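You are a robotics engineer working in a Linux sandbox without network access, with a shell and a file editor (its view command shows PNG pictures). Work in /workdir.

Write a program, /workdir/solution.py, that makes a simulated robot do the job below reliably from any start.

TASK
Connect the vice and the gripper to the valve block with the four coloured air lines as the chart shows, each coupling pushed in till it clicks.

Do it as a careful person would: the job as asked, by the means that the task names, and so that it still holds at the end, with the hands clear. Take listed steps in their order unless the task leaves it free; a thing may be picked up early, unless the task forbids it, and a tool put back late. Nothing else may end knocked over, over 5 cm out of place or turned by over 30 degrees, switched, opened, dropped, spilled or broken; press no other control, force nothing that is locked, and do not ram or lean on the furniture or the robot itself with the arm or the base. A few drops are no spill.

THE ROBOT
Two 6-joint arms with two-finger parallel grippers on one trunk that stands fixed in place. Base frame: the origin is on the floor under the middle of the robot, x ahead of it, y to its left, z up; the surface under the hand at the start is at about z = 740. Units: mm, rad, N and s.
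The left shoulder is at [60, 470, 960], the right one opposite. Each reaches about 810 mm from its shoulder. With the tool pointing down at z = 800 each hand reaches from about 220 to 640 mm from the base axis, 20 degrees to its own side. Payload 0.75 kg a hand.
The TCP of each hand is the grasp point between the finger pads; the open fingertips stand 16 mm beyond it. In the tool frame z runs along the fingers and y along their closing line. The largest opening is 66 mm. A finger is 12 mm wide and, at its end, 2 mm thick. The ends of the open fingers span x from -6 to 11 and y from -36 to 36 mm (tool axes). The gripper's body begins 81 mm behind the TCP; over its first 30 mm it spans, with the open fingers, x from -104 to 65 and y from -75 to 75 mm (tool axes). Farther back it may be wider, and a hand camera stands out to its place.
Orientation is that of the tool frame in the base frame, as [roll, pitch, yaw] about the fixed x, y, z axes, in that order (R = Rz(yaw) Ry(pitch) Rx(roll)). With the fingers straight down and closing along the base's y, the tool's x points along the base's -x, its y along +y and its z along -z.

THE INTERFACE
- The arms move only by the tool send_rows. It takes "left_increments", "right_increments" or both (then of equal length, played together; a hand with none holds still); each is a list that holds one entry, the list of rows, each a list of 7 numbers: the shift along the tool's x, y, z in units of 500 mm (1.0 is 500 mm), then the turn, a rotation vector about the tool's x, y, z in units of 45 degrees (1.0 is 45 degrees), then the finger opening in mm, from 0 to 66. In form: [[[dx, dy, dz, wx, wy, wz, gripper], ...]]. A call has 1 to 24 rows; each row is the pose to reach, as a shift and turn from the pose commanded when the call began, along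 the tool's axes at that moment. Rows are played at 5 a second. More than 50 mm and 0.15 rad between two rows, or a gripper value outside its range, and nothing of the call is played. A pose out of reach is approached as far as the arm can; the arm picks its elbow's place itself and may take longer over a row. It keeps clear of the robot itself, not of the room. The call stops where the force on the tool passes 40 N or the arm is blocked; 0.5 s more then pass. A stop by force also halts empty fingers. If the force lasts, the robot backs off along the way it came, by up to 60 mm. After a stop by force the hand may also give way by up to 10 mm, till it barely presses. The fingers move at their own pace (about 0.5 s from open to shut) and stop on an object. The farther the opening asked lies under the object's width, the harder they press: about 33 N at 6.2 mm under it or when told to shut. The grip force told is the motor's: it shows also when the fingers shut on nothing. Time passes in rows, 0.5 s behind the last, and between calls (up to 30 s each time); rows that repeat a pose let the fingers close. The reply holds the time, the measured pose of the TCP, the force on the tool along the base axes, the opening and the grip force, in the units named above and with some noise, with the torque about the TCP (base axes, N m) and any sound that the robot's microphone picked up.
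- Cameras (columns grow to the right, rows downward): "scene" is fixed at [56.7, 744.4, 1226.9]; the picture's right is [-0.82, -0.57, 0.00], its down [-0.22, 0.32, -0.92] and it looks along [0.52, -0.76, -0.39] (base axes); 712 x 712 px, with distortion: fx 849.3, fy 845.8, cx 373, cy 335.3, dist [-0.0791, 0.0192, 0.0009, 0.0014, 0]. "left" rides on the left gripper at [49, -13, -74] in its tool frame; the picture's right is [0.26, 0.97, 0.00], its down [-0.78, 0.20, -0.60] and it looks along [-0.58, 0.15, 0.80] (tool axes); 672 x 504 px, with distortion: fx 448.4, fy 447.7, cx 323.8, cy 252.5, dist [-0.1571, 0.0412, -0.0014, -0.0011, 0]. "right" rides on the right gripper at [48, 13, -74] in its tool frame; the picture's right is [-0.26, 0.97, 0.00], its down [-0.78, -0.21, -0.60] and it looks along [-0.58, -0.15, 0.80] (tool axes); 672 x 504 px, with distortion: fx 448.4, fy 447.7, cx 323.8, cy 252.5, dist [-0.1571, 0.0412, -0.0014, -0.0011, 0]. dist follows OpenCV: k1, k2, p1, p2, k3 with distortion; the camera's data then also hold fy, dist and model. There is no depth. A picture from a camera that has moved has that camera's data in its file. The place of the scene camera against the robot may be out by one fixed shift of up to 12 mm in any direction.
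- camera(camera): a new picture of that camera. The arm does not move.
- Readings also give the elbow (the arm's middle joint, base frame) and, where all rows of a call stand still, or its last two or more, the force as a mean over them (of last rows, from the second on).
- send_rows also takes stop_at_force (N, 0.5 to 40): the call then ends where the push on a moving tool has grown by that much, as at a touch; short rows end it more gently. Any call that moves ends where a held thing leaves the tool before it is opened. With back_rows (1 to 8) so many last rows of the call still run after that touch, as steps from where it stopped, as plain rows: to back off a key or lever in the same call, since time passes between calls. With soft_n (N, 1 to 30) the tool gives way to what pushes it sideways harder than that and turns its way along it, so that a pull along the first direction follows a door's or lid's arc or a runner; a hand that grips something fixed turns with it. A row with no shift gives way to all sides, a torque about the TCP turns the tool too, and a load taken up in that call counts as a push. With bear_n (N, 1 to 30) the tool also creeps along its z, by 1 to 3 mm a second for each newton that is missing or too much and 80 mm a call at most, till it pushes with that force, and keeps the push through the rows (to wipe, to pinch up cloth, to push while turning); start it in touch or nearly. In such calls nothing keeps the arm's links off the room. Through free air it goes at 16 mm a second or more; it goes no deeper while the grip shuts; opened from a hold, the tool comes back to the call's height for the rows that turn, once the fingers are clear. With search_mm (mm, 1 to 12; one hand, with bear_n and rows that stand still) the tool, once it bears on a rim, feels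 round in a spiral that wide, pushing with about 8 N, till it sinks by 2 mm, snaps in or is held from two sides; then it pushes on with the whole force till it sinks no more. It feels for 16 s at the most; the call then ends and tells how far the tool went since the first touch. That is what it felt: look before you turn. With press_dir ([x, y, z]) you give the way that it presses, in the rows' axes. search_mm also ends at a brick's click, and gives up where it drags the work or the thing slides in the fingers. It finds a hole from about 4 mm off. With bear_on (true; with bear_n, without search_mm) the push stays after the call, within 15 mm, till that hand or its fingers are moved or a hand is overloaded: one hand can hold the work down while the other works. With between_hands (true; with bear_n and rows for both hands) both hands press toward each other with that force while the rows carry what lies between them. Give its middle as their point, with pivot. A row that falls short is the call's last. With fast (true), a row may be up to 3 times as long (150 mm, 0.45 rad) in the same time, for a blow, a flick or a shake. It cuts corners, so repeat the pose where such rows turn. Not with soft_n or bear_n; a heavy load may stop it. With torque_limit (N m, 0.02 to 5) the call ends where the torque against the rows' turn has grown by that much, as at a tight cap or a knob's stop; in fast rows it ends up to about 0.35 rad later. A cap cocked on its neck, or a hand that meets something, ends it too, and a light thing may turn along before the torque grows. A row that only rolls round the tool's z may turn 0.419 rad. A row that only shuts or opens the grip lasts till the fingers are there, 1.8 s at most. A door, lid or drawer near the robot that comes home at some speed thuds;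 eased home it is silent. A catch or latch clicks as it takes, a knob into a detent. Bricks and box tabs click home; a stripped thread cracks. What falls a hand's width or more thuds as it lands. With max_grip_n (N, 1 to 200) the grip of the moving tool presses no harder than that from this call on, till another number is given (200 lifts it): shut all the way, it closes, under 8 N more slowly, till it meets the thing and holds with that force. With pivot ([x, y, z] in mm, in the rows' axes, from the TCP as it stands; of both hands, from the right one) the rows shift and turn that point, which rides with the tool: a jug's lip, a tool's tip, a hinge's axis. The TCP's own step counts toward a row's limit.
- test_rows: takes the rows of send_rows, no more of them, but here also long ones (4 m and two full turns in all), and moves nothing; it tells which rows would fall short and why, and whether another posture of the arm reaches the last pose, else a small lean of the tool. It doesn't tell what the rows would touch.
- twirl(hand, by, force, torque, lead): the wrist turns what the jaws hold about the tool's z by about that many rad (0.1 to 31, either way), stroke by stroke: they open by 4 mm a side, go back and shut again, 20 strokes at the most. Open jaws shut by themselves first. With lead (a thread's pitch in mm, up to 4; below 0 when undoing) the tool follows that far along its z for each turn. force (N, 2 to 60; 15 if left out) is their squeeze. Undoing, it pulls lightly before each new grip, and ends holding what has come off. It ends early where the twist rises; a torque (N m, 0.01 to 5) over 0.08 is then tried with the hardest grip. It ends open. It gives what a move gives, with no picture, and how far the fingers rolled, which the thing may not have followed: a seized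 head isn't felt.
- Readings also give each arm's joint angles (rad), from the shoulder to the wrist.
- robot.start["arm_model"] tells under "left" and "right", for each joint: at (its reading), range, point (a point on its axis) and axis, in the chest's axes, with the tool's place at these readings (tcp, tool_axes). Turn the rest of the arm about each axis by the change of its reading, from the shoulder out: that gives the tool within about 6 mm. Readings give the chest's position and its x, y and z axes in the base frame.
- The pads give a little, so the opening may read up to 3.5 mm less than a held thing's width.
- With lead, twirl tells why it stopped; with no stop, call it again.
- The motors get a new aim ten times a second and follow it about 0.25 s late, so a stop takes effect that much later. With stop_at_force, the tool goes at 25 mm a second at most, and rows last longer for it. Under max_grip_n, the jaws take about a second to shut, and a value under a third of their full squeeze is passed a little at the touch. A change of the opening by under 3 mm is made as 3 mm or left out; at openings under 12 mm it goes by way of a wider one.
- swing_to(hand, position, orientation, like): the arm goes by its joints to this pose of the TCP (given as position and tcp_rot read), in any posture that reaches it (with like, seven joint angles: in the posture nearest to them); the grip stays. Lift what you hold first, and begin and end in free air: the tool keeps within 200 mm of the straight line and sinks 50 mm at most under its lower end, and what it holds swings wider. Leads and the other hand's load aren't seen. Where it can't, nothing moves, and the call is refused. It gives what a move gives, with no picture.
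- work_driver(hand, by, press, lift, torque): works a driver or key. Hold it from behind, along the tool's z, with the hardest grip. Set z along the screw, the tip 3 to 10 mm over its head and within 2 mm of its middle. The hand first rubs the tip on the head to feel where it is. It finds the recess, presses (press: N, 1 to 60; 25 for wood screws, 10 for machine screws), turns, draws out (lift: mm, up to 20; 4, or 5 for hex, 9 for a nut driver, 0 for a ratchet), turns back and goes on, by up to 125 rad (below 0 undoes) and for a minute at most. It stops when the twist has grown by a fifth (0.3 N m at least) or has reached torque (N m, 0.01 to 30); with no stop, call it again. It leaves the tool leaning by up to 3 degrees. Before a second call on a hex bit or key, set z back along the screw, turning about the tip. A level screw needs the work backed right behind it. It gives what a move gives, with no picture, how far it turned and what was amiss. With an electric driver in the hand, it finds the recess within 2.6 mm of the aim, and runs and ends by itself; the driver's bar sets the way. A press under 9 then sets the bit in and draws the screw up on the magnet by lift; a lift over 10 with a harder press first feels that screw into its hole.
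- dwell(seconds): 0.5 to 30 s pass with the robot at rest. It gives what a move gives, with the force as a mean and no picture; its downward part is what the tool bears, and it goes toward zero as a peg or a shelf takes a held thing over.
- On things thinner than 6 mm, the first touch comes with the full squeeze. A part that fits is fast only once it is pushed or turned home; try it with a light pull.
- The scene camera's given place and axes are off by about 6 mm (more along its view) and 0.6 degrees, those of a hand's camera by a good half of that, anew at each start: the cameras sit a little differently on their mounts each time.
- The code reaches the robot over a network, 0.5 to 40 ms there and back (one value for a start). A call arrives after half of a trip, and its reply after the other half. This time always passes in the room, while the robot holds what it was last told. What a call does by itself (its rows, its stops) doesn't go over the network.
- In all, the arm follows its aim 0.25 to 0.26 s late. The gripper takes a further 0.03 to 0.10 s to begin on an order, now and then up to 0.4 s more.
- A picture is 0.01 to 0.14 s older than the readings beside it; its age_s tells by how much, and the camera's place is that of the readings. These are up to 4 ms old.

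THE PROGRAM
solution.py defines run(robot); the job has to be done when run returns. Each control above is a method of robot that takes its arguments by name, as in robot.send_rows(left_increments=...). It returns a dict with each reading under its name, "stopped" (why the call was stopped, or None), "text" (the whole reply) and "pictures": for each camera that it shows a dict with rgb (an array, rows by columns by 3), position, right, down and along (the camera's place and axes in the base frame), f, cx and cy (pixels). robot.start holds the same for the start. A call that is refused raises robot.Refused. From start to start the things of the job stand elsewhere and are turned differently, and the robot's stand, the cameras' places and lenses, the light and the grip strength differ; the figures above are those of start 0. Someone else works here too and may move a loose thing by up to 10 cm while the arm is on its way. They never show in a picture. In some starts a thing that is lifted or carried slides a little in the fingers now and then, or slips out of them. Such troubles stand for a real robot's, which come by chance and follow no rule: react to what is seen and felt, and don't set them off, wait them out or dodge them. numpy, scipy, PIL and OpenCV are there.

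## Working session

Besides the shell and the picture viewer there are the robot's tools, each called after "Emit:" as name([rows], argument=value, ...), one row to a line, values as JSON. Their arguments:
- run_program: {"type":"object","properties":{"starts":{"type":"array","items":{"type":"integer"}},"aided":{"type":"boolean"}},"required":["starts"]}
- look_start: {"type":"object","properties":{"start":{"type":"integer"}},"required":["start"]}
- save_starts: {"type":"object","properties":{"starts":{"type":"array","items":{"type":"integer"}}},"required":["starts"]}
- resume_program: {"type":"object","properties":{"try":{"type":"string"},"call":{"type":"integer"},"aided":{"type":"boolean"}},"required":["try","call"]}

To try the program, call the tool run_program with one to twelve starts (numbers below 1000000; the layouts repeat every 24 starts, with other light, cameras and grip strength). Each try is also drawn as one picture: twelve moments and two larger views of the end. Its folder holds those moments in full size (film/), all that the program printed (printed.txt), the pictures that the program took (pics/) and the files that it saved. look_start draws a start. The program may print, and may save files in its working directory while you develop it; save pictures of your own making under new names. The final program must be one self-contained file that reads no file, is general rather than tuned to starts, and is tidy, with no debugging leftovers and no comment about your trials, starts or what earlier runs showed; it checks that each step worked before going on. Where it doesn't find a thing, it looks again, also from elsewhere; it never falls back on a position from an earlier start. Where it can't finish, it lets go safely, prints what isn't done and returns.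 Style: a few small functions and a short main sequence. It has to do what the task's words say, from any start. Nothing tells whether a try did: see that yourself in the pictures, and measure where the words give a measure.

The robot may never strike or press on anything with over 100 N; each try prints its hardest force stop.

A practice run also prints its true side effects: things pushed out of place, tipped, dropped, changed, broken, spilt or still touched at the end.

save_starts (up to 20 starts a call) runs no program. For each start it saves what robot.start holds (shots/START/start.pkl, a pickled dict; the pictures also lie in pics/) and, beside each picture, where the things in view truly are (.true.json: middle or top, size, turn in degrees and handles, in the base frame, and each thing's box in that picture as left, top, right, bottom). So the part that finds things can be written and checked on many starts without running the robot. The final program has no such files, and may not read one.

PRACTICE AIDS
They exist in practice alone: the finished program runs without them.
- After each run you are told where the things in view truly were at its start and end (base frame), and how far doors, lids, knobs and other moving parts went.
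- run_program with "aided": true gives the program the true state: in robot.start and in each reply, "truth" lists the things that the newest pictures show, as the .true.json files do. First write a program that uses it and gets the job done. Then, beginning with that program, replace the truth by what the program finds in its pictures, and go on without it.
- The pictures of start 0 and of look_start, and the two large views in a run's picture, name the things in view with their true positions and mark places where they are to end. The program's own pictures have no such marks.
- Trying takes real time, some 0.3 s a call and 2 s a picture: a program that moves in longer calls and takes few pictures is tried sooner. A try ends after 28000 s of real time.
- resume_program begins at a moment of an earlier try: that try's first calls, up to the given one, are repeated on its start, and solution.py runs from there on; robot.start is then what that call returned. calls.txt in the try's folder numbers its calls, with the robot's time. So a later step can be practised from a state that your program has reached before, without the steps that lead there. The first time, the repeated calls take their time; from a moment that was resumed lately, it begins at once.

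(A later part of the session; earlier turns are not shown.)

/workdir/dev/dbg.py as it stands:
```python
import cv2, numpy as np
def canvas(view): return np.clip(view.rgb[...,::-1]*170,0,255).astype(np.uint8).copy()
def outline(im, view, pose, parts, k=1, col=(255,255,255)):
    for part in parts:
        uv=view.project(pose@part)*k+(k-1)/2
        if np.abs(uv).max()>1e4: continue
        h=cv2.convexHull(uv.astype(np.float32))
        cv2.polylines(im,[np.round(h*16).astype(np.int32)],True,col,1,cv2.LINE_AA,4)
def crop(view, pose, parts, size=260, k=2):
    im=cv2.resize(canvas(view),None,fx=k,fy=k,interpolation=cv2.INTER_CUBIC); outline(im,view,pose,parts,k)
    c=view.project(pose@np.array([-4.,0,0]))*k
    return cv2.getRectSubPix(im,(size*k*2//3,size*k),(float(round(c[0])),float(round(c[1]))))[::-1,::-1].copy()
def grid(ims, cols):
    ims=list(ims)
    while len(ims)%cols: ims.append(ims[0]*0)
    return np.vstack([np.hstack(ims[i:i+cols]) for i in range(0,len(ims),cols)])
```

```bash
cd /workdir && sed -n 292,362p dev/p4_job.py; cat dev/p3_survey.py
```

```text
    patch = np.array(list(product(range(-60, 41, 8), range(-28, 29, 7), (-4, 10, 24))), float)
    options = []
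    for back, y, heading in product(range(70, 191, 20), range(-360, 361, 20), (0, -20, 20, -40, 40, -65, 65, -90, 90, -135, 135)):
        spot = job.row @ Pose.of((-back, y, LYING_Z + 1 - PORT_Z), heading)
        cost = abs(heading) / 150 + distance(spot, here) / 600 + abs(y - PORT_Y[index]) / 600 + abs(back - 110) / 300
        cost += 2 * any(distance(spot, end) > 380 for end in job.plugged(colour)) + sum(max(0, 1 - abs(y - lane) / 70) for lane in lanes)
        options.append((cost, spot))
    best = (np.inf, arm.pose)
    for cost, spot in sorted(options, key=lambda option: option[0]):
        if cost >= best[0]:
            break
        for tool in (spot @ Pose.of(roll=roll) @ held.inverse() for roll in (0, -20 * arm.sign)):
            if arm.reaches(tool.shifted(UP * 60), 5) and job.room(tool) > 8:
                spare = max((585 - taker.stretch(grip_pose(spot, roll=12 * -taker.sign)) for taker in takers if taker.reaches(grip_pose(spot), -30)), default=-90)
                total = cost + max(0, 50 - spare) / 50 + 10 * crowding(job.views, spot @ patch, others).mean()
                total += 0.5 * job.tries_near(spot, 40) + 0.8 * (abs(arm.angles_of(tool)[0][0] - arm.angles_of(arm.pose)[0][0]) > 180)
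                best = min(best, (total, tool), key=lambda option: option[0])
                break
    trace("put", best[0], best[1] @ held)  #DBG
    lay_down(arm, best[1])


def haul(job, hose, cost_of, way_of):
    """Takes a hose at the cheapest clear spot and carries that spot along a way. Tells whether it found such a spot."""
    best = (np.inf, None, None, None)
    for spot in sorted(hose, key=cost_of)[:60]:
        if cost_of(spot) >= best[0]:
            break
        on_bench = (job.row.inverse() @ spot.pos)[0] > 12 - BENCH_DEPTH
        for arm in job.arms if on_bench else []:
            for cost, tool, _ in sorted(job.grips(arm, spot, HOSE_GRIPS), key=lambda grip: grip[0])[:6]:
                way = [pose @ spot.inverse() @ tool for pose in way_of(spot)]
                cost += cost_of(spot) + 8 * crowding(job.views, tool @ FINGER_PATH).mean() + 0.5 * job.tries_near(tool, 25)
                if cost < best[0] and arm.follows(tool, *way, way[-1].shifted(UP * 70)) and job.room(way[-1]) > 6:
                    best = (cost, arm, tool, way)
    _, arm, tool, way = best
    trace("HAUL", best[0], arm and arm.side, tool, way and len(way), way and way[-1])  #DBG
    if not arm:
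        return False
    job.use(arm)
    job.tried.append(tool)
    arm.opening = OPEN
    rise_to(arm, backed_off(tool, 45).shifted(UP * 70))
    if arm.move(backed_off(tool, 45), backed_off(tool, 22), pace=15) and close_on(arm, tool):
        arm.move(*way, pace=15)
    let_go(arm)
    return True


# ---------------------------------------------------------------- making room

CLEAR_OF_PORTS = 265.0  # lines that wait for their turn lie farther aside than this (row frame)
LANES = (65.0, 170.0)  # and so far from the ports
HANGING = 320.0  # a line that is lifted so high by its bend hangs free


def ends_of(job, points, side):
    """The middle of those points of a line that lie farthest from its side of the bench, which is where its ends are."""
    asides = side * (job.row.inverse() @ points)[:, 1]
    return points[asides < asides.min() + 50].mean(0)


def pull_aside(job, colour, side, lane):
    """Moves a line by its bend until it lies clear of the stretch in front of the ports. Tells whether it had to.

    A line that touches another may be caught in it, so it is peeled off the bench and carried hanging."""
    points, hose = line_map(job, colour)
    if not hose or (side * (job.row.inverse() @ points)[:, 1]).min() > CLEAR_OF_PORTS - 25:
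        return False
    ends = ends_of(job, points, side)
    others = np.vstack([line_map(job, other)[0] for other in COLOURS if other != colour])


# ---------------------------------------------------------------- survey

# Places in the row's frame from which an arm looks at the ports: back, aside, up, heading, lean, roll (left arm's signs).
STATIONS = [(140, 0, 110, 0, 10, -10), (130, 200, 100, 0, 15, 0), (90, 230, 30, -30, 25, 10), (90, 150, 30, 40, 15, 0),
            (75, 40, 25, 0, 20, -30), (90, 70, 35, -40, 15, -5)]
CHART_STATIONS = [(230, 180, 280, -26, 12), (230, 140, 250, -10, 20), (230, 140, 250, -32, 20), (200, 60, 190, -7, 70)]
SAFE_Z = BENCH_Z + 125


def calibrate(arms, sightings, row):
    """Finds the row's place and each arm's joint and camera errors that best explain all sightings of the row."""
    spread = np.r_[np.radians([1.2, 0.8, 0.8, 3, 2, 3]), 2.5, 2.5, 3]

    def misfit(x):
        place = Pose.of((*row.pos[:2] + x[:2], PORT_Z), row.heading + x[2])
        for arm, errors in zip(arms, x[3:].reshape(2, 9) * spread):
            arm.bias, arm.camera_shift = errors[:6], errors[6:]
        gaps = [x[3:], place.heading / 3]
        for arm, joints, seen, middle in sightings:
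            camera = arm.kinematics(joints + arm.bias)[0] @ arm.mount.shifted(arm.camera_shift)
            gap = (place @ Pose((0, middle, 0))).twist_to(camera @ seen)
            gaps.append(forgiving(np.r_[gap[:3] / (np.linalg.norm(seen.pos) / 130), np.degrees(gap[3:]) / (0.7, 1.5, 0.7)], 2) * 2)
        return np.hstack(gaps), place
    fit = least_squares(lambda x: misfit(x)[0], np.zeros(21), ftol=1e-4, max_nfev=25)
    trace("cal", np.round(fit.x[3:].reshape(2, 9) * spread * ([57.3] * 6 + [1] * 3), 1).tolist(), misfit(fit.x)[1], fit.cost)  #DBG
    return misfit(fit.x)[1]


def rise_to(arm, target):
    """Goes up, clear of everything, and then to the target."""
    arm.move(arm.pose.shifted(UP * max(0.0, SAFE_Z - arm.pose.pos[2])), target)


def park(arm):
    home = tool_pose((290, 380 * arm.sign, 1010), -40 * arm.sign, 0)
    if np.linalg.norm(arm.pose.pos - home.pos) > 20:
        rise_to(arm, home)


def survey(arms):
    """Looks at the ports from afar and then from near. Returns the row's pose, or None."""
    row, sightings = Pose((500, 0, PORT_Z)), []

    def sight(arm, pose, doubt):
        arm.move(pose)
        view = arm.look()
        found = find_row(view, row, doubt)
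        trace("pic", "row", view, [], [found[0] @ Pose((0, y - found[1], 0)) for y in PORT_Y] if found else [], *(found or []))  #DBG
        if found:
            sightings.append((arm, arm.joints, view.camera.inverse() @ found[0], found[1]))
        return found

    for arm in arms:
        if not any(sight(arm, tool_pose((x, y * arm.sign, 970), 0, 0), 100) for x, y in ((330, 170), (290, 120), (370, 220))):
            return None
        park(arm)
    row = calibrate(arms, sightings, row)
    for arm in arms:
        for back, aside, up, heading, lean, roll in STATIONS:
            pose = tool_pose(row @ (-back, aside * arm.sign, up), row.heading + heading * arm.sign, lean, roll * arm.sign)
            if arm.reaches(pose) and sight(arm, pose, 12):
                row = calibrate(arms, sightings, row)
        park(arm)
    return row


def read_wiring(arms, row):
    """Looks at the chart from one place after another until it can be read."""
    for back, aside, up, heading, lean in CHART_STATIONS:
        for arm in arms:
            pose = tool_pose(row @ (-back, aside * arm.sign, up), row.heading + heading * arm.sign, lean)
            if arm.reaches(pose):
                arm.move(pose)
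                view = arm.look()
                wiring = read_chart(view, row)
                trace("pic", "chart", view, [], [], wiring)  #DBG
                park(arm)
                if wiring:
                    return wiring
    return None
```

```bash
cd /workdir && cat dev/p1_vision.py; cat dev/tracer.py
```

```text
"""Connects the vice and the gripper to the valve block with four air lines, as the chart shows."""
from itertools import islice, product

import cv2
import numpy as np
from scipy import ndimage
from scipy.optimize import least_squares
from scipy.sparse.csgraph import dijkstra
from scipy.spatial.distance import cdist
from scipy.spatial.transform import Rotation

UP = np.array([0.0, 0.0, 1.0])
BENCH_Z = 740.0
COLOURS = ("red", "yellow", "green", "blue")
HUES = {"red": 2, "yellow": 43, "green": 140, "blue": 220}
CHROMA = {"red": (1, -1, 0), "yellow": (0.25, 0.75, -1), "green": (-0.8, 1, -0.2), "blue": (-0.5, -0.5, 1)}

# The blocks are bolted down in one row. Row frame: x into the ports, y to the left, z up.
PORTS = ["vice OPEN", "vice CLOSE", "valve A", "valve B", "valve C", "valve D", "gripper OPEN", "gripper CLOSE"]
PORT_Y = np.array([225.0, 177.0, 60.0, 20.0, -20.0, -60.0, -177.0, -225.0])
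PORT_BLOCK = [name.split()[0] for name in PORTS]
PORT_Z = BENCH_Z + 43.0
RING_RADIUS, RING_HOLE = 10.1, 6.05

# Coupling frame: origin in its middle, x toward the nipple's tip.
TIP, HEX_FRONT, HEX_BACK, TAIL = 25.0, 12.2, -16.0, -25.0
LYING_Z, HOSE_Z = BENCH_Z + 7.5, BENCH_Z + 4.0


def lathe(profile, sides):
    """Corner points of a solid around the x axis with the given (x, radius) profile."""
    angles = np.arange(sides) * 2 * np.pi / sides
    return np.array([[x, r * np.cos(a), r * np.sin(a)] for x, r in profile for a in angles])


NIPPLE = lathe([(HEX_FRONT, 3.9), (TIP - 1.9, 3.9), (TIP - 0.95, 3.65), (TIP - 0.25, 2.95), (TIP, 2.0)], 16)
HEXAGON = lathe([(HEX_BACK, 8.66), (HEX_FRONT, 8.66)], 6)
FERRULE = lathe([(TAIL, 4.45), (HEX_BACK, 6.3)], 16)
STUB = lathe([(TAIL - 8, 2.9), (TAIL, 2.9)], 16)


# ---------------------------------------------------------------- geometry

def unit(v):
    return v / np.linalg.norm(v, axis=-1, keepdims=True)


def heading_of(v):
    return np.degrees(np.arctan2(v[1], v[0]))


def ramp(values, low, high):
    return np.clip((values - low) / (high - low), 0.0, 1.0)


class Pose:
    """A rigid placement. `a @ b` chains two of them, `a @ points` places points."""

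    def __init__(self, pos=(0, 0, 0), rot=None):
        self.pos = np.array(pos, float)
        self.rot = np.eye(3) if rot is None else np.array(rot, float)

    @staticmethod
    def of(pos=(0, 0, 0), heading=0.0, pitch=0.0, roll=0.0):
        return Pose(pos, Rotation.from_euler("ZYX", [heading, pitch, roll], degrees=True).as_matrix())

    def __matmul__(self, other):
        if isinstance(other, Pose):
            return Pose(self @ other.pos, self.rot @ other.rot)
        return np.asarray(other, float) @ self.rot.T + self.pos

    def inverse(self):
        return Pose(-self.pos @ self.rot, self.rot.T)

    def shifted(self, by):
        return Pose(self.pos + by, self.rot)

    def nudged(self, step):
        """Shifted (mm) and turned (rotation vector, degrees) along its own axes."""
        return self @ Pose(step[:3], Rotation.from_rotvec(step[3:], degrees=True).as_matrix())

    def twist_to(self, other):
        """The shift (mm) and turn (rad) in base axes that lead to the other pose."""
        return np.r_[other.pos - self.pos, Rotation.from_matrix(other.rot @ self.rot.T).as_rotvec()]

    @property
    def axis(self):
        return self.rot[:, 0]

    @property
    def heading(self):
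        return heading_of(self.axis)


def refine(pose, misfit, spread):
    """The pose near the given one with the least misfit; spread tells how far off each freedom may be."""
    spread = np.array(spread, float)
    fit = least_squares(lambda x: np.r_[misfit(pose.nudged(x * spread)), x], np.zeros(6), ftol=1e-5, max_nfev=30)
    return pose.nudged(fit.x * spread)


def forgiving(errors, scale):
    """Residuals in units of scale, in which outliers count for little."""
    return np.sign(errors) * np.sqrt(np.log1p((errors / scale) ** 2))


# ---------------------------------------------------------------- pictures

class View:
    """A hand camera's picture, freed of distortion and colour cast, with its colours told apart."""

    def __init__(self, picture):
        axes = np.array([picture["right"], picture["down"], picture["along"]], float).T
        self.camera = Pose(picture["position"], Rotation.from_matrix(axes).as_matrix())
        lens = np.array([[picture["f"], 0, picture["cx"]], [0, picture.get("fy", picture["f"]), picture["cy"]], [0, 0, 1]])
        self.lens = lens + [[0, 0, 30], [0, 0, 20], [0, 0, 0]]
        rgb = np.asarray(picture["rgb"], np.float32)
        size = (rgb.shape[1] + 60, rgb.shape[0] + 40)
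        maps = cv2.initUndistortRectifyMap(lens, np.array(picture.get("dist", [0] * 5), float), None, self.lens, size, cv2.CV_32FC1)
        self.rgb = cv2.GaussianBlur(cv2.remap(rgb / self.white(rgb), *maps, cv2.INTER_LINEAR), (0, 0), 0.8)
        self.hue, self.sat, self.val = cv2.split(cv2.cvtColor(self.rgb, cv2.COLOR_RGB2HSV))
        self.paint = {colour: self.tinted(hue) for colour, hue in HUES.items()}
        self.gold, self.mixes = self.paint["yellow"], {}

    @staticmethod
    def white(rgb):
        """The colour of the light grey things, which fill most of a picture."""
        pixels = rgb[::3, ::3].reshape(-1, 3)
        top = pixels.max(1)
        grey = pixels[(np.ptp(pixels, axis=1) < 0.3 * top) & (top > 0.5 * np.percentile(top, 95))]
        if len(grey) < 100:
            return np.full(3, 160.0, np.float32)
        return (np.median(grey / grey.mean(1, keepdims=True), 0) * np.percentile(grey.mean(1), 60)).astype(np.float32)

    def tinted(self, hue):
        off = np.abs((self.hue - hue + 180) % 360 - 180)
        return ramp(off, 24, 15) * ramp(self.sat, 0.2, 0.42) * ramp(self.sat * self.val, 0.05, 0.14)

    def painted(self, colours):
        """Where the picture shows any of these colours."""
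        key = tuple(colours)
        if key not in self.mixes:
            self.mixes[key] = np.max([self.paint[colour] for colour in colours], 0)
        return self.mixes[key]

    def chroma(self, colour):
        return self.rgb @ np.array(CHROMA[colour], np.float32)

    def project(self, points):
        seen = (self.camera.inverse() @ points) @ self.lens.T
        return seen[..., :2] / np.maximum(seen[..., 2:], 1e-3)

    def rays(self, pixels):
        pixels = np.asarray(pixels, float)
        lifted = np.concatenate([pixels, np.ones_like(pixels[..., :1])], -1)
        return unit(lifted @ np.linalg.inv(self.lens).T @ self.camera.rot.T)

    def on_plane(self, pixels, point, normal=UP):
        rays = self.rays(pixels)
        return self.camera.pos + rays * (((point - self.camera.pos) @ normal) / (rays @ normal))[..., None]

    def sample(self, layer, points):
        return read_layer(layer, self.project(points))


def read_layer(layer, pixels):
    return ndimage.map_coordinates(layer, [pixels[..., 1], pixels[..., 0]], order=1)


def find_edges(layer, pixels, normals, reach):
    """Where the layer drops most along each normal, and whether it drops enough to be an edge."""
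    steps = np.arange(-reach - 2, reach + 2.1, 0.5)
    profiles = read_layer(layer, pixels[:, None] + normals[:, None] * steps[:, None])
    drops = -np.gradient(profiles, 0.5, axis=1)
    best = 4 + np.argmax((drops * np.exp(-0.5 * (steps / reach) ** 2))[:, 4:-4], axis=1)
    around = best[:, None] + np.arange(-4, 5)
    near = np.take_along_axis(drops, around, 1)
    weights = np.maximum(near - 0.5 * near[:, 4:5], 0) + 1e-9
    offsets = (weights * steps[around]).sum(1) / weights.sum(1)
    return pixels + normals * offsets[:, None], near[:, 4] > 0.012


def fit_outline(view, pose, outline, spread, reaches):
    """Pulls a model's outline onto the picture's edges. Returns the pose and the share of outline that lies on one."""
    start = pose
    spread = np.array(spread, float)
    for reach in reaches:
        pieces = [(points, normals, *find_edges(layer, view.project(pose @ points), normals, reach))
                  for layer, points, normals in outline(pose) if len(points)]
        if not pieces:
            return pose, 0.0
        points, normals, edges, found = (np.concatenate(column) for column in zip(*pieces))
        scale = max(0.8, reach / 4)

        def errors(x):
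            return ((view.project(start.nudged(x * spread) @ points) - edges) * normals).sum(1)[found]
        guess = np.zeros(6) if pose is start else guess
        guess = least_squares(lambda x: np.r_[0.5 * forgiving(errors(x), scale), x], guess, ftol=1e-5, max_nfev=25).x
        pose = start.nudged(guess * spread)
    return pose, np.sum(np.abs(errors(guess)) < 1.5) / len(points)


# ---------------------------------------------------------------- couplings

def hull_of(view, pose, corners):
    """The corners on a convex solid's outline, their pixels and the outward normals of the sides that follow them."""
    pixels = view.project(pose @ corners)
    order = cv2.convexHull(pixels.astype(np.float32), returnPoints=False).ravel()
    sides = np.roll(pixels[order], -1, 0) - pixels[order]
    return corners[order], pixels[order], unit(sides @ [[0, -1], [1, 0]] + 1e-9)


def depth_inside(hull, pixels):
    _, corners, normals = hull
    return ((corners * normals).sum(1) - pixels @ normals.T).min(1)


def coupling_outline(view, colour, pose):
    """Points on the visible outlines of a coupling's parts, with the layer that drops there."""
    paint, brass = view.chroma(colour), view.chroma("yellow")
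    parts = [(STUB, paint), (FERRULE, brass), (HEXAGON, paint), (NIPPLE, brass)]
    if (pose.inverse() @ view.camera.pos)[0] > 0:
        parts.reverse()
    hulls = [hull_of(view, pose, corners) for corners, _ in parts]
    for index, ((corners, pixels, normals), (_, layer)) in enumerate(zip(hulls, parts)):
        lengths = np.linalg.norm(np.roll(pixels, -1, 0) - pixels, axis=1)
        along = np.interp(np.arange(0, lengths.sum(), 3.0), np.r_[0, np.cumsum(lengths)], np.arange(len(lengths) + 1))
        side, share = along.astype(int), along[:, None] % 1
        points = corners[side] * (1 - share) + np.roll(corners, -1, 0)[side] * share
        seen = points[:, 0] > TAIL - 5
        for cover in hulls[:index] + (hulls[index + 1:] if colour == "yellow" else []):
            seen &= depth_inside(cover, view.project(pose @ points)) < -1.5
        yield layer, points[seen], normals[side][seen]


def fit_coupling(view, colour, pose, spread):
    """Fits the coupling's shape to the picture, however its hexagon is rolled."""
    def outline(trial):
        return coupling_outline(view, colour, trial)
    fits = [fit_outline(view, pose @ Pose.of(roll=roll), outline, spread, (10, 6, 3, 2)) for roll in (0, 30)]
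    return max(fits, key=lambda fit: fit[1])


def likeness(view, colour, centres, axes):
    """How much the picture looks like a coupling at each of many places (up to 1), by a few probe points."""
    across = unit(np.cross(view.camera.pos - centres, axes))
    frames = np.stack([axes, across, np.cross(axes, across)], 1)
    paint, gold = view.paint[colour], view.gold
    either = np.maximum(paint, gold)
    cover = 0.55 * view.painted([other for other in COLOURS if other not in (colour, "yellow")])

    def mean(layer, probes):
        return view.sample(layer, centres[:, None] + np.array(probes, float) @ frames).mean(1)
    body = mean(np.maximum(paint, cover), [(x, y, -4) for x in (-11, -4, 3, 10) for y in (-5.5, 0, 5.5)])
    nipple = mean(np.maximum(gold, cover), [(20, -1.5, -3), (20, 1.5, -3), (23, 0, -2)])
    ferrule = mean(np.maximum(gold, cover), [(-18, -3, -4), (-18, 3, -4), (-22, 0, -4)])
    hose = mean(np.maximum(paint, cover), [(-29, 0, 0), (-33, 0, 0), (-37, 0, 0)])
    beside = mean(either, [(x, side * y, z) for x, y, z in ((-10, 11, 0), (8, 11, 0), (20, 7, -3), (-27, 7.5, 0)) for side in (-1, 1)])
    ahead = mean(either, [(30, 0, -3), (33, 0, -3)])
    return (3 * body + nipple + ferrule + hose) / 6 - 0.5 * beside - 0.15 * ahead


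def level_couplings(view, colour, middle, radius):
    """The couplings of a colour that the picture shows around a point and at its height, as (pose, likeness)."""
    span = np.arange(-radius, radius, 1.5)
    grid = middle + np.stack(np.meshgrid(span, span, [0], indexing="ij"), -1)[:, :, 0]
    spots = grid[ndimage.uniform_filter(view.sample(view.paint[colour], grid), 7) > 0.72]
    spots = spots[::1 + len(spots) // 300]
    if not len(spots):
        return []
    headings = np.arange(0, 360, 10.0)
    axes = np.array([Pose.of(heading=heading).axis for heading in headings])
    scores = likeness(view, colour, np.tile(spots, (len(axes), 1)), np.repeat(axes, len(spots), 0)).reshape(len(axes), -1)
    best, found = scores.max(0), []
    while len(found) < 4 and best.max() > 0.4:
        index = best.argmax()
        start = Pose.of(spots[index], headings[scores[:, index].argmax()])
        found.append(best_nearby(view, colour, start, np.arange(-7.5, 8, 1.5), np.arange(-2, 2.1), [0], headings=np.arange(-8, 9, 2)))
        best[np.all(np.abs(found[-1][0].inverse() @ spots) < (34, 11, 1), axis=1)] = 0
    return found


def crowding(views, points, colours=COLOURS):
    """For each point, how surely a line is there: one picture shows its paint, and none shows bare bench around it."""
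    painted = np.max([view.sample(view.painted(colours), points) for view, _ in views], 0)
    bare = np.max([view.sample(layer, points) for view, layer in views], 0)
    return painted * (1 - bare)


def with_bare(view, margin):
    """The view and where it shows neither a line nor a finger within so many pixels."""
    bare = (view.painted(COLOURS) < 0.3) & (view.val > 0.45)
    return view, ndimage.minimum_filter(bare.astype(np.float32), 2 * margin + 1)


def best_nearby(view, colour, pose, xs, ys, zs, headings=(0,), pitches=(0,)):
    """The likeliest pose among shifts and turns of the given one, and its likeness."""
    trials = np.stack(np.meshgrid(xs, ys, zs, headings, pitches), -1).reshape(-1, 5).astype(float)
    turns = Rotation.from_euler("ZY", trials[:, 3:], degrees=True).as_matrix()
    scores = likeness(view, colour, pose @ trials[:, :3], turns[:, :, 0] @ pose.rot.T)
    best = np.argmax(scores - 1e-3 * np.abs(trials).sum(1))
    return pose @ Pose(trials[best, :3], turns[best]), scores[best]


# ---------------------------------------------------------------- ports and chart

def port_of(row, index):
    return row @ Pose((0, PORT_Y[index], 0))


def ring_outline(view, pose, offsets, hidden=()):
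    """Points on both edges of the gold rings that lie at these offsets along a pose's y."""
    layer = view.chroma("yellow")
    for radius, outward in ((RING_RADIUS, 1), (RING_HOLE, -1)):
        circle = lathe([(0, radius)], int(radius * 6))
        for offset in offsets:
            points = circle + (0, offset, 0)
            pixels = view.project(pose @ points)
            normals = unit((np.roll(pixels, -1, 0) - np.roll(pixels, 1, 0)) @ [[0, -1], [1, 0]])
            normals *= outward * np.sign(((pixels - pixels.mean(0)) * normals).sum())
            seen = np.ones(len(points), bool)
            for hull in hidden:
                seen &= depth_inside(hull, pixels) < -3
            yield layer, points[seen], normals[seen]


def whole_rings(view):
    """The gold rings that are seen in full, as (place, block that the face around them looks like)."""
    contours, tree = cv2.findContours((view.gold > 0.6).astype(np.uint8), cv2.RETR_CCOMP, cv2.CHAIN_APPROX_NONE)
    rings = []
    for contour, links in zip(contours, tree[0] if contours else []):
        if links[3] >= 0 or links[2] < 0 or len(contour) < 25:
            continue
        centre, widths, _ = cv2.fitEllipse(contour)
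        if abs(cv2.contourArea(contour) / (np.pi * widths[0] * widths[1] / 4) - 1) > 0.06:
            continue
        ray = view.rays(centre)
        spread = np.percentile(np.arccos(np.minimum(view.rays(contour[:, 0]) @ ray, 1)), 92)
        around = centre + (contour[:, 0] - centre) * 1.35
        red, _, blue = (np.median(read_layer(view.rgb[..., k], around)) for k in range(3))
        block = "valve" if red > 0.55 else "vice" if blue > 1.25 * red else "gripper"
        rings.append((view.camera.pos + ray * RING_RADIUS / np.tan(spread), block))
    return [ring for ring in rings if abs(ring[0][2] - PORT_Z) < 45]


def find_row(view, guess, doubt):
    """The pose of the row of ports as this picture shows it and the middle of the seen ports' offsets, or None."""
    rings = whole_rings(view)
    if len(rings) < 2:
        return None
    places = guess.inverse() @ np.array([place for place, _ in rings])
    options = {}
    for shift in (places[:, 1, None] - PORT_Y).ravel():
        gaps = np.abs(places[:, 1, None] - shift - PORT_Y)
        pairs = tuple((ring, port) for ring, port in enumerate(gaps.argmin(1)) if gaps[ring, port] < 13)
        fitting = sum(1 if rings[ring][1] == PORT_BLOCK[port] else 0.2 for ring, port in pairs)
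        options[pairs] = fitting - 0.5 * (shift / doubt) ** 2
    pairs, *others = sorted(options, key=options.get, reverse=True)
    rivals = [other for other in others if not set(other) & set(pairs)]
    if len(pairs) < 2 or (rivals and options[pairs] - options[rivals[0]] < 0.5):
        return None
    seen = np.array([rings[ring][0] for ring, _ in pairs])
    offsets = PORT_Y[[port for _, port in pairs]]
    middle, offsets = offsets.mean(), offsets - offsets.mean()

    def misfit(pose):
        points = pose @ np.outer(offsets, (0, 1, 0))
        return np.r_[(view.project(points) - view.project(seen)).ravel(), (points - seen).ravel() / 8]
    pose = refine(Pose(seen.mean(0), guess.rot), misfit, (20, 20, 20, 4, 4, 4))
    pose, share = fit_outline(view, pose, lambda trial: ring_outline(view, trial, offsets), (20, 20, 20, 4, 4, 4), (4, 2, 2))
    return (pose, middle) if share > 0.7 else None


def read_chart(view, row):
    """The two ports that the chart gives to each colour, or None. Its eight dots stand in the order of the ports."""
    dots = []
    for colour in COLOURS:
        thickness = ndimage.distance_transform_edt(view.paint[colour] > 0.5)
        smooth = ndimage.gaussian_filter(thickness, 1)
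        peaks = np.argwhere((smooth == ndimage.maximum_filter(smooth, 13)) & (thickness > 2))
        found = []
        for v, u in peaks:
            place = row.inverse() @ view.on_plane((u, v), row @ (250, 0, 0), row.axis)
            around = (u, v) + lathe([(0, 2 * thickness[v, u] + 2)], 24)[:, 1:]
            on_card = np.mean((read_layer(view.val, around) > 0.6) & (read_layer(view.sat, around) < 0.25)) > 0.55
            if on_card and abs(place[1]) < 400 and 50 < place[2] < 250:
                found.append((smooth[v, u], place[1], place[2], colour))
        dots += sorted(found, reverse=True)[:2]
    if len(dots) < 8:
        return None
    dots.sort(key=lambda dot: -dot[1])
    _, ys, zs, colours = zip(*dots)
    in_line = np.abs(np.polyval(np.polyfit(ys, zs, 1), ys) - zs).max() < 5
    if not in_line or set(colours[2:6]) != set(COLOURS):
        return None
    return {colour: [port for port in range(8) if colours[port] == colour] for colour in COLOURS}
import numpy as np, cv2, os, pickle
import dbg
from scipy.spatial.transform import Rotation
np.set_printoptions(suppress=True, linewidth=200, precision=1)
N = [0]; CALLS = [0]; ORDER = []
def log(*a):
    with open('log.txt', 'a') as f: print(*a, file=f)
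def fmt(p):
    return f"{p.pos.round(1)} hpr{np.round(Rotation.from_matrix(p.rot).as_euler('ZYX', degrees=True), 1)}"
def trace(G, kind, *a):
    if kind == 'call':
        CALLS[0] += 1
    elif kind == 'order':
        ORDER[:] = a[0]
    elif kind == 'state':
        job, colour, side = a
        st = dict(call=CALLS[0], row=(job.row.pos, job.row.rot), wiring=job.wiring, seated=set(job.seated), tried=[(p.pos, p.rot) for p in job.tried],
                  last=job.arms.index(job.last_arm), order=list(ORDER), colour=colour,
                  arms=[dict(bias=x.bias, camera_shift=x.camera_shift, lead=x.lead, opening=x.opening) for x in job.arms])
        os.makedirs('state', exist_ok=True); pickle.dump(st, open(f'state/{CALLS[0]}.pkl', 'wb'))
        log('state', CALLS[0], colour)
    elif kind == 'truth':
        arm, port = a
        ts = [t for t in arm.truth or [] if 'coupling' in t['name'] and np.linalg.norm(np.array(t['centre']) - port.pos + (17, 0, 0)) < 16]
        if ts: log('truth', ts[0]['centre'], ts[0]['tilt'])
    elif kind == 'move':
        arm, target = a; tw = target.twist_to(arm.pose)
        t = arm.t
        extra = [l for l in arm.text.split('\n') if not l.startswith(('left', 'right', 'chest', 't:', 'stops so far'))]
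        log(f"    mv {arm.side[0]} t={t} {target.pos.round(0)} {arm.angles_of(target)[0].round(0)} err {tw[:3].round(1)} {np.degrees(np.linalg.norm(tw[3:])):.1f} F{arm.force} w{arm.width}", *extra)
    elif kind == 'pic':
        name, view, couplings, rings = a[:4]
        im = dbg.canvas(view)
        for p in couplings: dbg.outline(im, view, p, [G['NIPPLE'], G['HEXAGON'], G['FERRULE']])
        for p in rings: dbg.outline(im, view, p, [G['lathe']([(0, G['RING_RADIUS'])], 32)], col=(255, 0, 255))
        N[0] += 1; im = im[::-1, ::-1].copy()
        cv2.putText(im, f'{N[0]} {name}', (35, 45), 0, 0.8, (0, 255, 255), 2)
        os.makedirs('dbg', exist_ok=True); cv2.imwrite(f'dbg/{N[0]:03d}.jpg', im)
        pickle.dump(dict(call=CALLS[0], cam=(view.camera.pos, view.camera.rot), name=name, couplings=[(p.pos, p.rot) for p in couplings]), open(f'dbg/{N[0]:03d}.pkl', 'wb'))
        log(f'  pic {N[0]} {name}', *[fmt(x) if hasattr(x, 'rot') else np.round(x, 2) if isinstance(x, (float, np.floating, np.ndarray)) else x for x in a[4:]])
    else:
        log(kind, *[fmt(x) if hasattr(x, 'rot') else np.round(x, 2) if isinstance(x, (float, np.floating, np.ndarray)) else x for x in a])
```

```bash
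cd /workdir && cat dev/maps.py; grep -h "HAUL\|ORDER" runs/029_start32/log.txt runs/029_start44/log.txt runs/029_start5/log.txt; python3 dev/maps.py '029_*'
```

```text
import cv2,glob,sys,re
sys.path.insert(0,'/workdir/dev'); import dbg
ims=[]
for d in sorted(glob.glob('/workdir/runs/'+sys.argv[1])):
    ns=[int(m.group(1)) for l in open(d+'/log.txt') for m in [re.match(r'  pic (\d+) map|^(order)',l)] if m and m.group(1)]
    k=int(sys.argv[2]) if len(sys.argv)>2 else len(ns)
    for n in ns[:k][-4:]:
        im=cv2.resize(cv2.imread(f'{d}/dbg/{n:03d}.jpg'),(330,245),interpolation=cv2.INTER_AREA); cv2.putText(im,d.split('start')[1],(270,30),0,0.7,(0,0,255),2); ims.append(im)
cv2.imwrite('/workdir/v/a.png',dbg.grid(ims,4))
ORDER ['yellow', 'red', 'green', 'blue'] {'red': np.float64(125.94936708860757), 'yellow': np.float64(220.74292452830184), 'green': np.float64(185.5178571428571), 'blue': np.float64(96.4830508474576)}
HAUL 0.0 left [421.1 485.  755.1] hpr[-178.   18. -180.] 8 [469.2 642.1 761.5] hpr[ 177.   18. -180.]
HAUL 0.48 right [ 284.2 -153.6  755.1] hpr[-174.9   18.  -180. ] 8 [ 483.1 -429.6  761.5] hpr[-142.   18. -180.]
HAUL 0.05 left [351.6 410.4 755.1] hpr[-155.3   18.  -180. ] 3 [364.4 631.2 761.1] hpr[-156.   18. -180.]
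ORDER ['yellow', 'green', 'blue', 'red'] {'red': np.float64(71.31793478260818), 'yellow': np.float64(201.99115044247844), 'green': np.float64(212.84172661870485), 'blue': np.float64(114.61538461538498)}
HAUL 0.0 right [ 490.6 -312.3  755.1] hpr[ 172.9   18.  -180. ] 3 [ 473.1 -541.3  761.1] hpr[168.5  18.  180. ]
HAUL 0.1 left [333.4 283.4 755.1] hpr[-170.9   18.  -180. ] 8 [484.1 537.7 761.5] hpr[167.  18. 180.]
HAUL 0.0 left [398.7 276.6 755.1] hpr[ 172.7   18.  -180. ] 3 [379.  527.8 761.1] hpr[-177.1   18.   180. ]
ORDER ['yellow', 'green', 'blue', 'red'] {'red': np.float64(123.38068181818164), 'yellow': np.float64(134.79525862068954), 'green': np.float64(220.8620689655172), 'blue': np.float64(96.04838709677438)}
HAUL 0.12 left [531.1 336.5 756.7] hpr[-115.3   17.6 -167.4] 3 [483.2 482.3 762.7] hpr[ -91.2   17.6 -167.4]
HAUL 0.07 right [ 419.  -273.7  755.1] hpr[-164.6   18.  -180. ] 8 [ 485.3 -527.4  761.5] hpr[-162.7   18.   180. ]
HAUL 0.32 left [299.4 352.6 755.8] hpr[163.    9.8 167.8] 3 [380.5 529.8 761.8] hpr[156.1   9.8 167.8]
HAUL 0.62 left [531.2 356.3 756.7] hpr[-118.7   17.6 -167.4] 3 [483.1 501.  762.7] hpr[ -96.6   17.6 -167.4]
```

View /workdir/v/a.png

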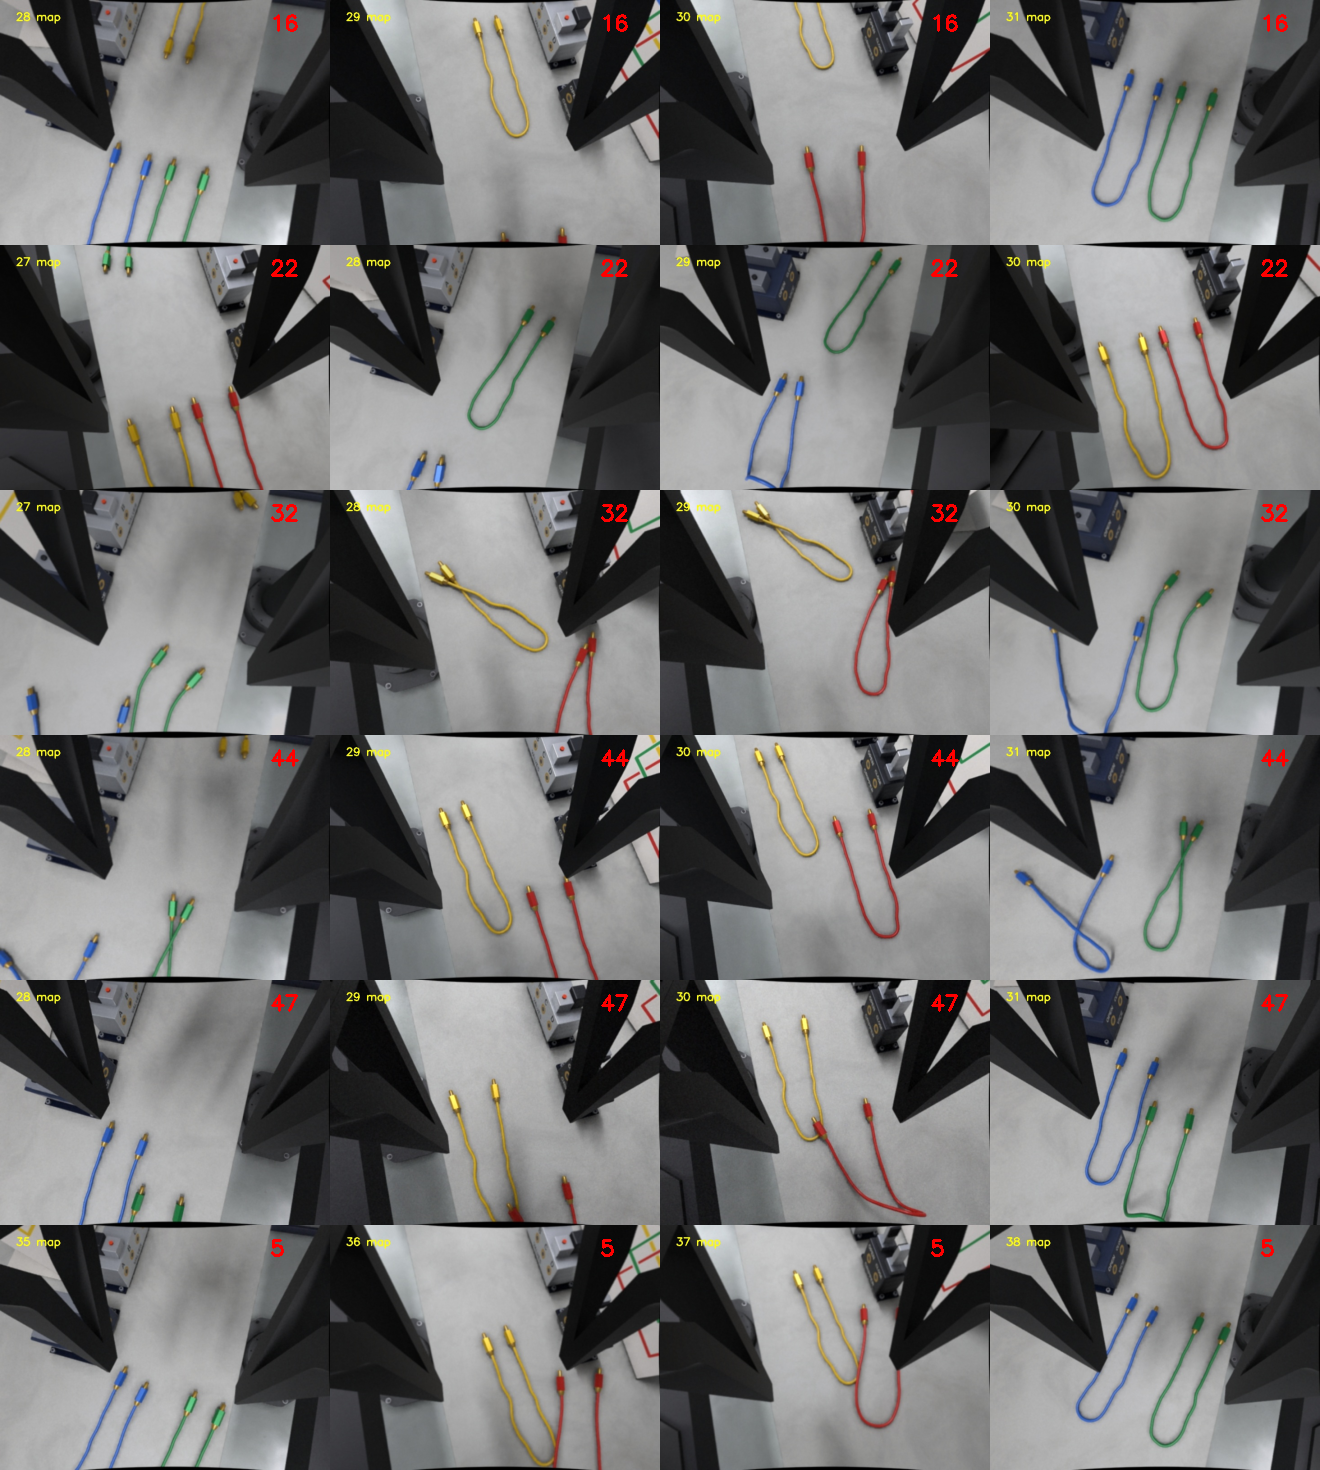

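```bash
cd /workdir && python3 dev/maps.py '029_*' 4; ls runs/029_start32/ runs/029_start32/film; grep -n "HAUL" -A12 runs/029_start32/log.txt | cut -c1-200 | head -50
```

```text
runs/029_start32/:
calls.txt
dbg
film
film.png
log.txt
pics
printed.txt
solution.py
state

runs/029_start32/film:
00_0s.png
01_17s.png
02_33s.png
03_58s.png
04_79s.png
05_92s.png
06_117s.png
07_134s.png
08_162s.png
09_191s.png
10_216s.png
11_243s.png
58:HAUL 0.0 left [421.1 485.  755.1] hpr[-178.   18. -180.] 8 [469.2 642.1 761.5] hpr[ 177.   18. -180.]
59-    mv l t=89.7 [407. 485. 868.] [ 2.  0. 18.] err [-0.8  0.5 -0. ] 0.4 F[0.7 0.2 3.9] w27.9
60-    mv l t=92.0 [414. 485. 776.] [ 2.  0. 18.] err [-0.2 -0.8  0.8] 0.3 F[-4.3 -1.   2.8] w27.9
61-    mv l t=93.3 [418. 485. 765.] [ 2.  0. 18.] err [1.5 0.9 0.2] 0.3 F[-3.7 -1.   3.4] w27.9
62-    mv l t=94.3 [420. 485. 759.] [ 2.  0. 18.] err [0.9 1.  0.6] 0.4 F[-4.1 -0.1  4.2] w27.9
63-    mv l t=95.2 [421. 485. 756.] [ 2.  0. 18.] err [1.8 0.3 1.4] 0.7 F[-5.4  1.2  9. ] w27.9
64-gripped 5.3 33.1
65-    mv l t=111.2 [469. 642. 762.] [-3.  0. 18.] err [ 0.1 -5.5 -3.1] 0.8 F[-4.  -4.1  5. ] w5.0
66-    mv l t=114.0 [456. 640. 801.] [-3. -1. 18.] err [-3.6  1.8 -0.3] 0.3 F[ 6.9  2.7 -6.4] w27.9
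67-    mv l t=120.6 [ 354.  351. 1063.] [-87.  -0. -24.] err [ 1.9 -1.2 -2.7] 1.0 F[-5.1  4.4 -3. ] w66.0
68-    mv l t=124.4 [ 290.  380. 1010.] [-40.   0.  -0.] err [-2.2  1.9  1.9] 0.5 F[ 5.7 -2.4  3.3] w66.0
69-    mv r t=128.2 [ 360. -149. 1063.] [ 89.   0. -24.] err [ 0.3  0.1 -6.3] 1.4 F[ -7.6 -10.9  -5.8] w66.0
70-    mv r t=130.6 [ 362. -319. 1063.] [ 89.   0. -24.] err [-0.2 -0.6  0.1] 0.8 F[7.  5.  2.7] w66.0
--
77:HAUL 0.48 right [ 284.2 -153.6  755.1] hpr[-174.9   18.  -180. ] 8 [ 483.1 -429.6  761.5] hpr[-142.   18. -180.]
78-    mv l t=141.7 [ 290.  380. 1010.] [-40.   0.  -0.] err [1.  1.7 2.8] 0.5 F[ 5.9 -2.6  2.4] w66.0
79-    mv r t=144.9 [ 270. -155.  868.] [ 5.  0. 18.] err [-0.  -4.4 -4.5] 0.9 F[-2.8 -6.8  1.4] w27.9
80-    mv r t=147.2 [ 277. -154.  776.] [ 5.  0. 18.] err [0.4 1.4 0.2] 0.1 F[-3.5 -4.6  2.4] w27.9
81-    mv r t=148.5 [ 281. -154.  765.] [ 5.  0. 18.] err [-0.7  0.4 -0. ] 0.2 F[-2.2 -5.1  4.5] w27.9
82-    mv r t=149.6 [ 283. -154.  759.] [ 5.  0. 18.] err [0.9 0.8 1.4] 0.5 F[-4.3 -5.   5.9] w28.2
83-    mv r t=150.6 [ 284. -154.  756.] [ 5.  0. 18.] err [0.1 1.1 4.1] 0.2 F[-6.1 -7.6 14.4] w28.5
84-    mv r t=151.7 [ 284. -153.  760.] [ 5.  0. 18.] err [0. 0. 0.] 0.0 F[-2.  -2.3  8.1] w28.5
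85-gripped 5.3 33.0
86-    mv r t=170.3 [ 483. -430.  762.] [38.  0. 18.] err [-2.6  4.5 -3. ] 1.6 F[-13.5  -0.8  21.7] w5.0
87-    mv r t=171.1 [ 475. -418.  759.] [38.  3. 17.] err [0. 0. 0.] 0.0 F[-1.9 -0.5 -1.6] w20.1 stopped in row 1 (right hand): the force on the tool passed its limit at 50 N (the readings are from af
88-    mv r t=172.6 [ 466. -427.  802.] [38.  3. 17.] err [-1.   1.1 -3.2] 0.5 F[ 7.1 -0.2 -5.8] w27.6
89-    mv r t=177.4 [ 360. -149. 1063.] [ 89.   0. -24.] err [ 1.9 -1.9 -4.7] 1.3 F[ -8.5 -10.   -5.9] w65.7
--
99:HAUL 0.05 left [351.6 410.4 755.1] hpr[-155.3   18.  -180. ] 3 [364.4 631.2 761.1] hpr[-156.   18. -180.]
100-    mv r t=198.6 [ 290. -380. 1010.] [40.  0. -0.] err [-1.2 -0.6  4.8] 0.9 F[5.4 2.2 2.9] w65.7
101-    mv l t=202.8 [339. 405. 868.] [25.  0. 18.] err [ 0.5  0.8 -2.7] 0.5 F[ 0.8 -0.3  2.4] w27.9
102-    mv l t=205.1 [345. 408. 776.] [25.  0. 18.] err [ 1.9 -1.8  0.6] 0.4 F[-4.2  1.7  4.2] w27.9
103-    mv l t=206.4 [349. 409. 765.] [25.  0. 18.] err [ 0.1 -1.2 -0.2] 0.2 F[-4.2  0.5  2.3] w27.9
104-    mv l t=207.5 [350. 410. 759.] [25.  0. 18.] err [ 1.  -0.1  0.6] 0.5 F[-3.   0.4  3.4] w27.9
105-    mv l t=208.5 [351. 410. 756.] [25.  0. 18.] err [ 0.7 -0.4  1.3] 0.2 F[-9.1 -0.1 12.6] w28.5
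106-    mv l t=209.6 [352. 410. 758.] [25. -0. 18.] err [0. 0. 0.] 0.0 F[ 0.3 -0.4  0.3] w27.9
107-gripped 5.3 32.9
108-    mv l t=215.9 [364. 631. 761.] [24.  0. 18.] err [-1.  -3.3 -3.4] 1.0 F[-3.6 -1.9  6.7] w5.3
109-    mv l t=218.7 [353. 619. 800.] [23. -0. 17.] err [1.7 0.9 1.3] 0.5 F[ 5.1  2.9 -5.7] w28.2
110-    mv l t=226.0 [ 354.  351. 1063.] [-87.  -0. -24.] err [-2.4  0.7 -5.4] 1.2 F[-4.2  3.1 -4.1] w66.0
111-    mv l t=229.8 [ 290.  380. 1010.] [-40.   0.  -0.] err [-0.6 -0.4  3. ] 0.8 F[ 4.9 -3.6  2.3] w66.0
```

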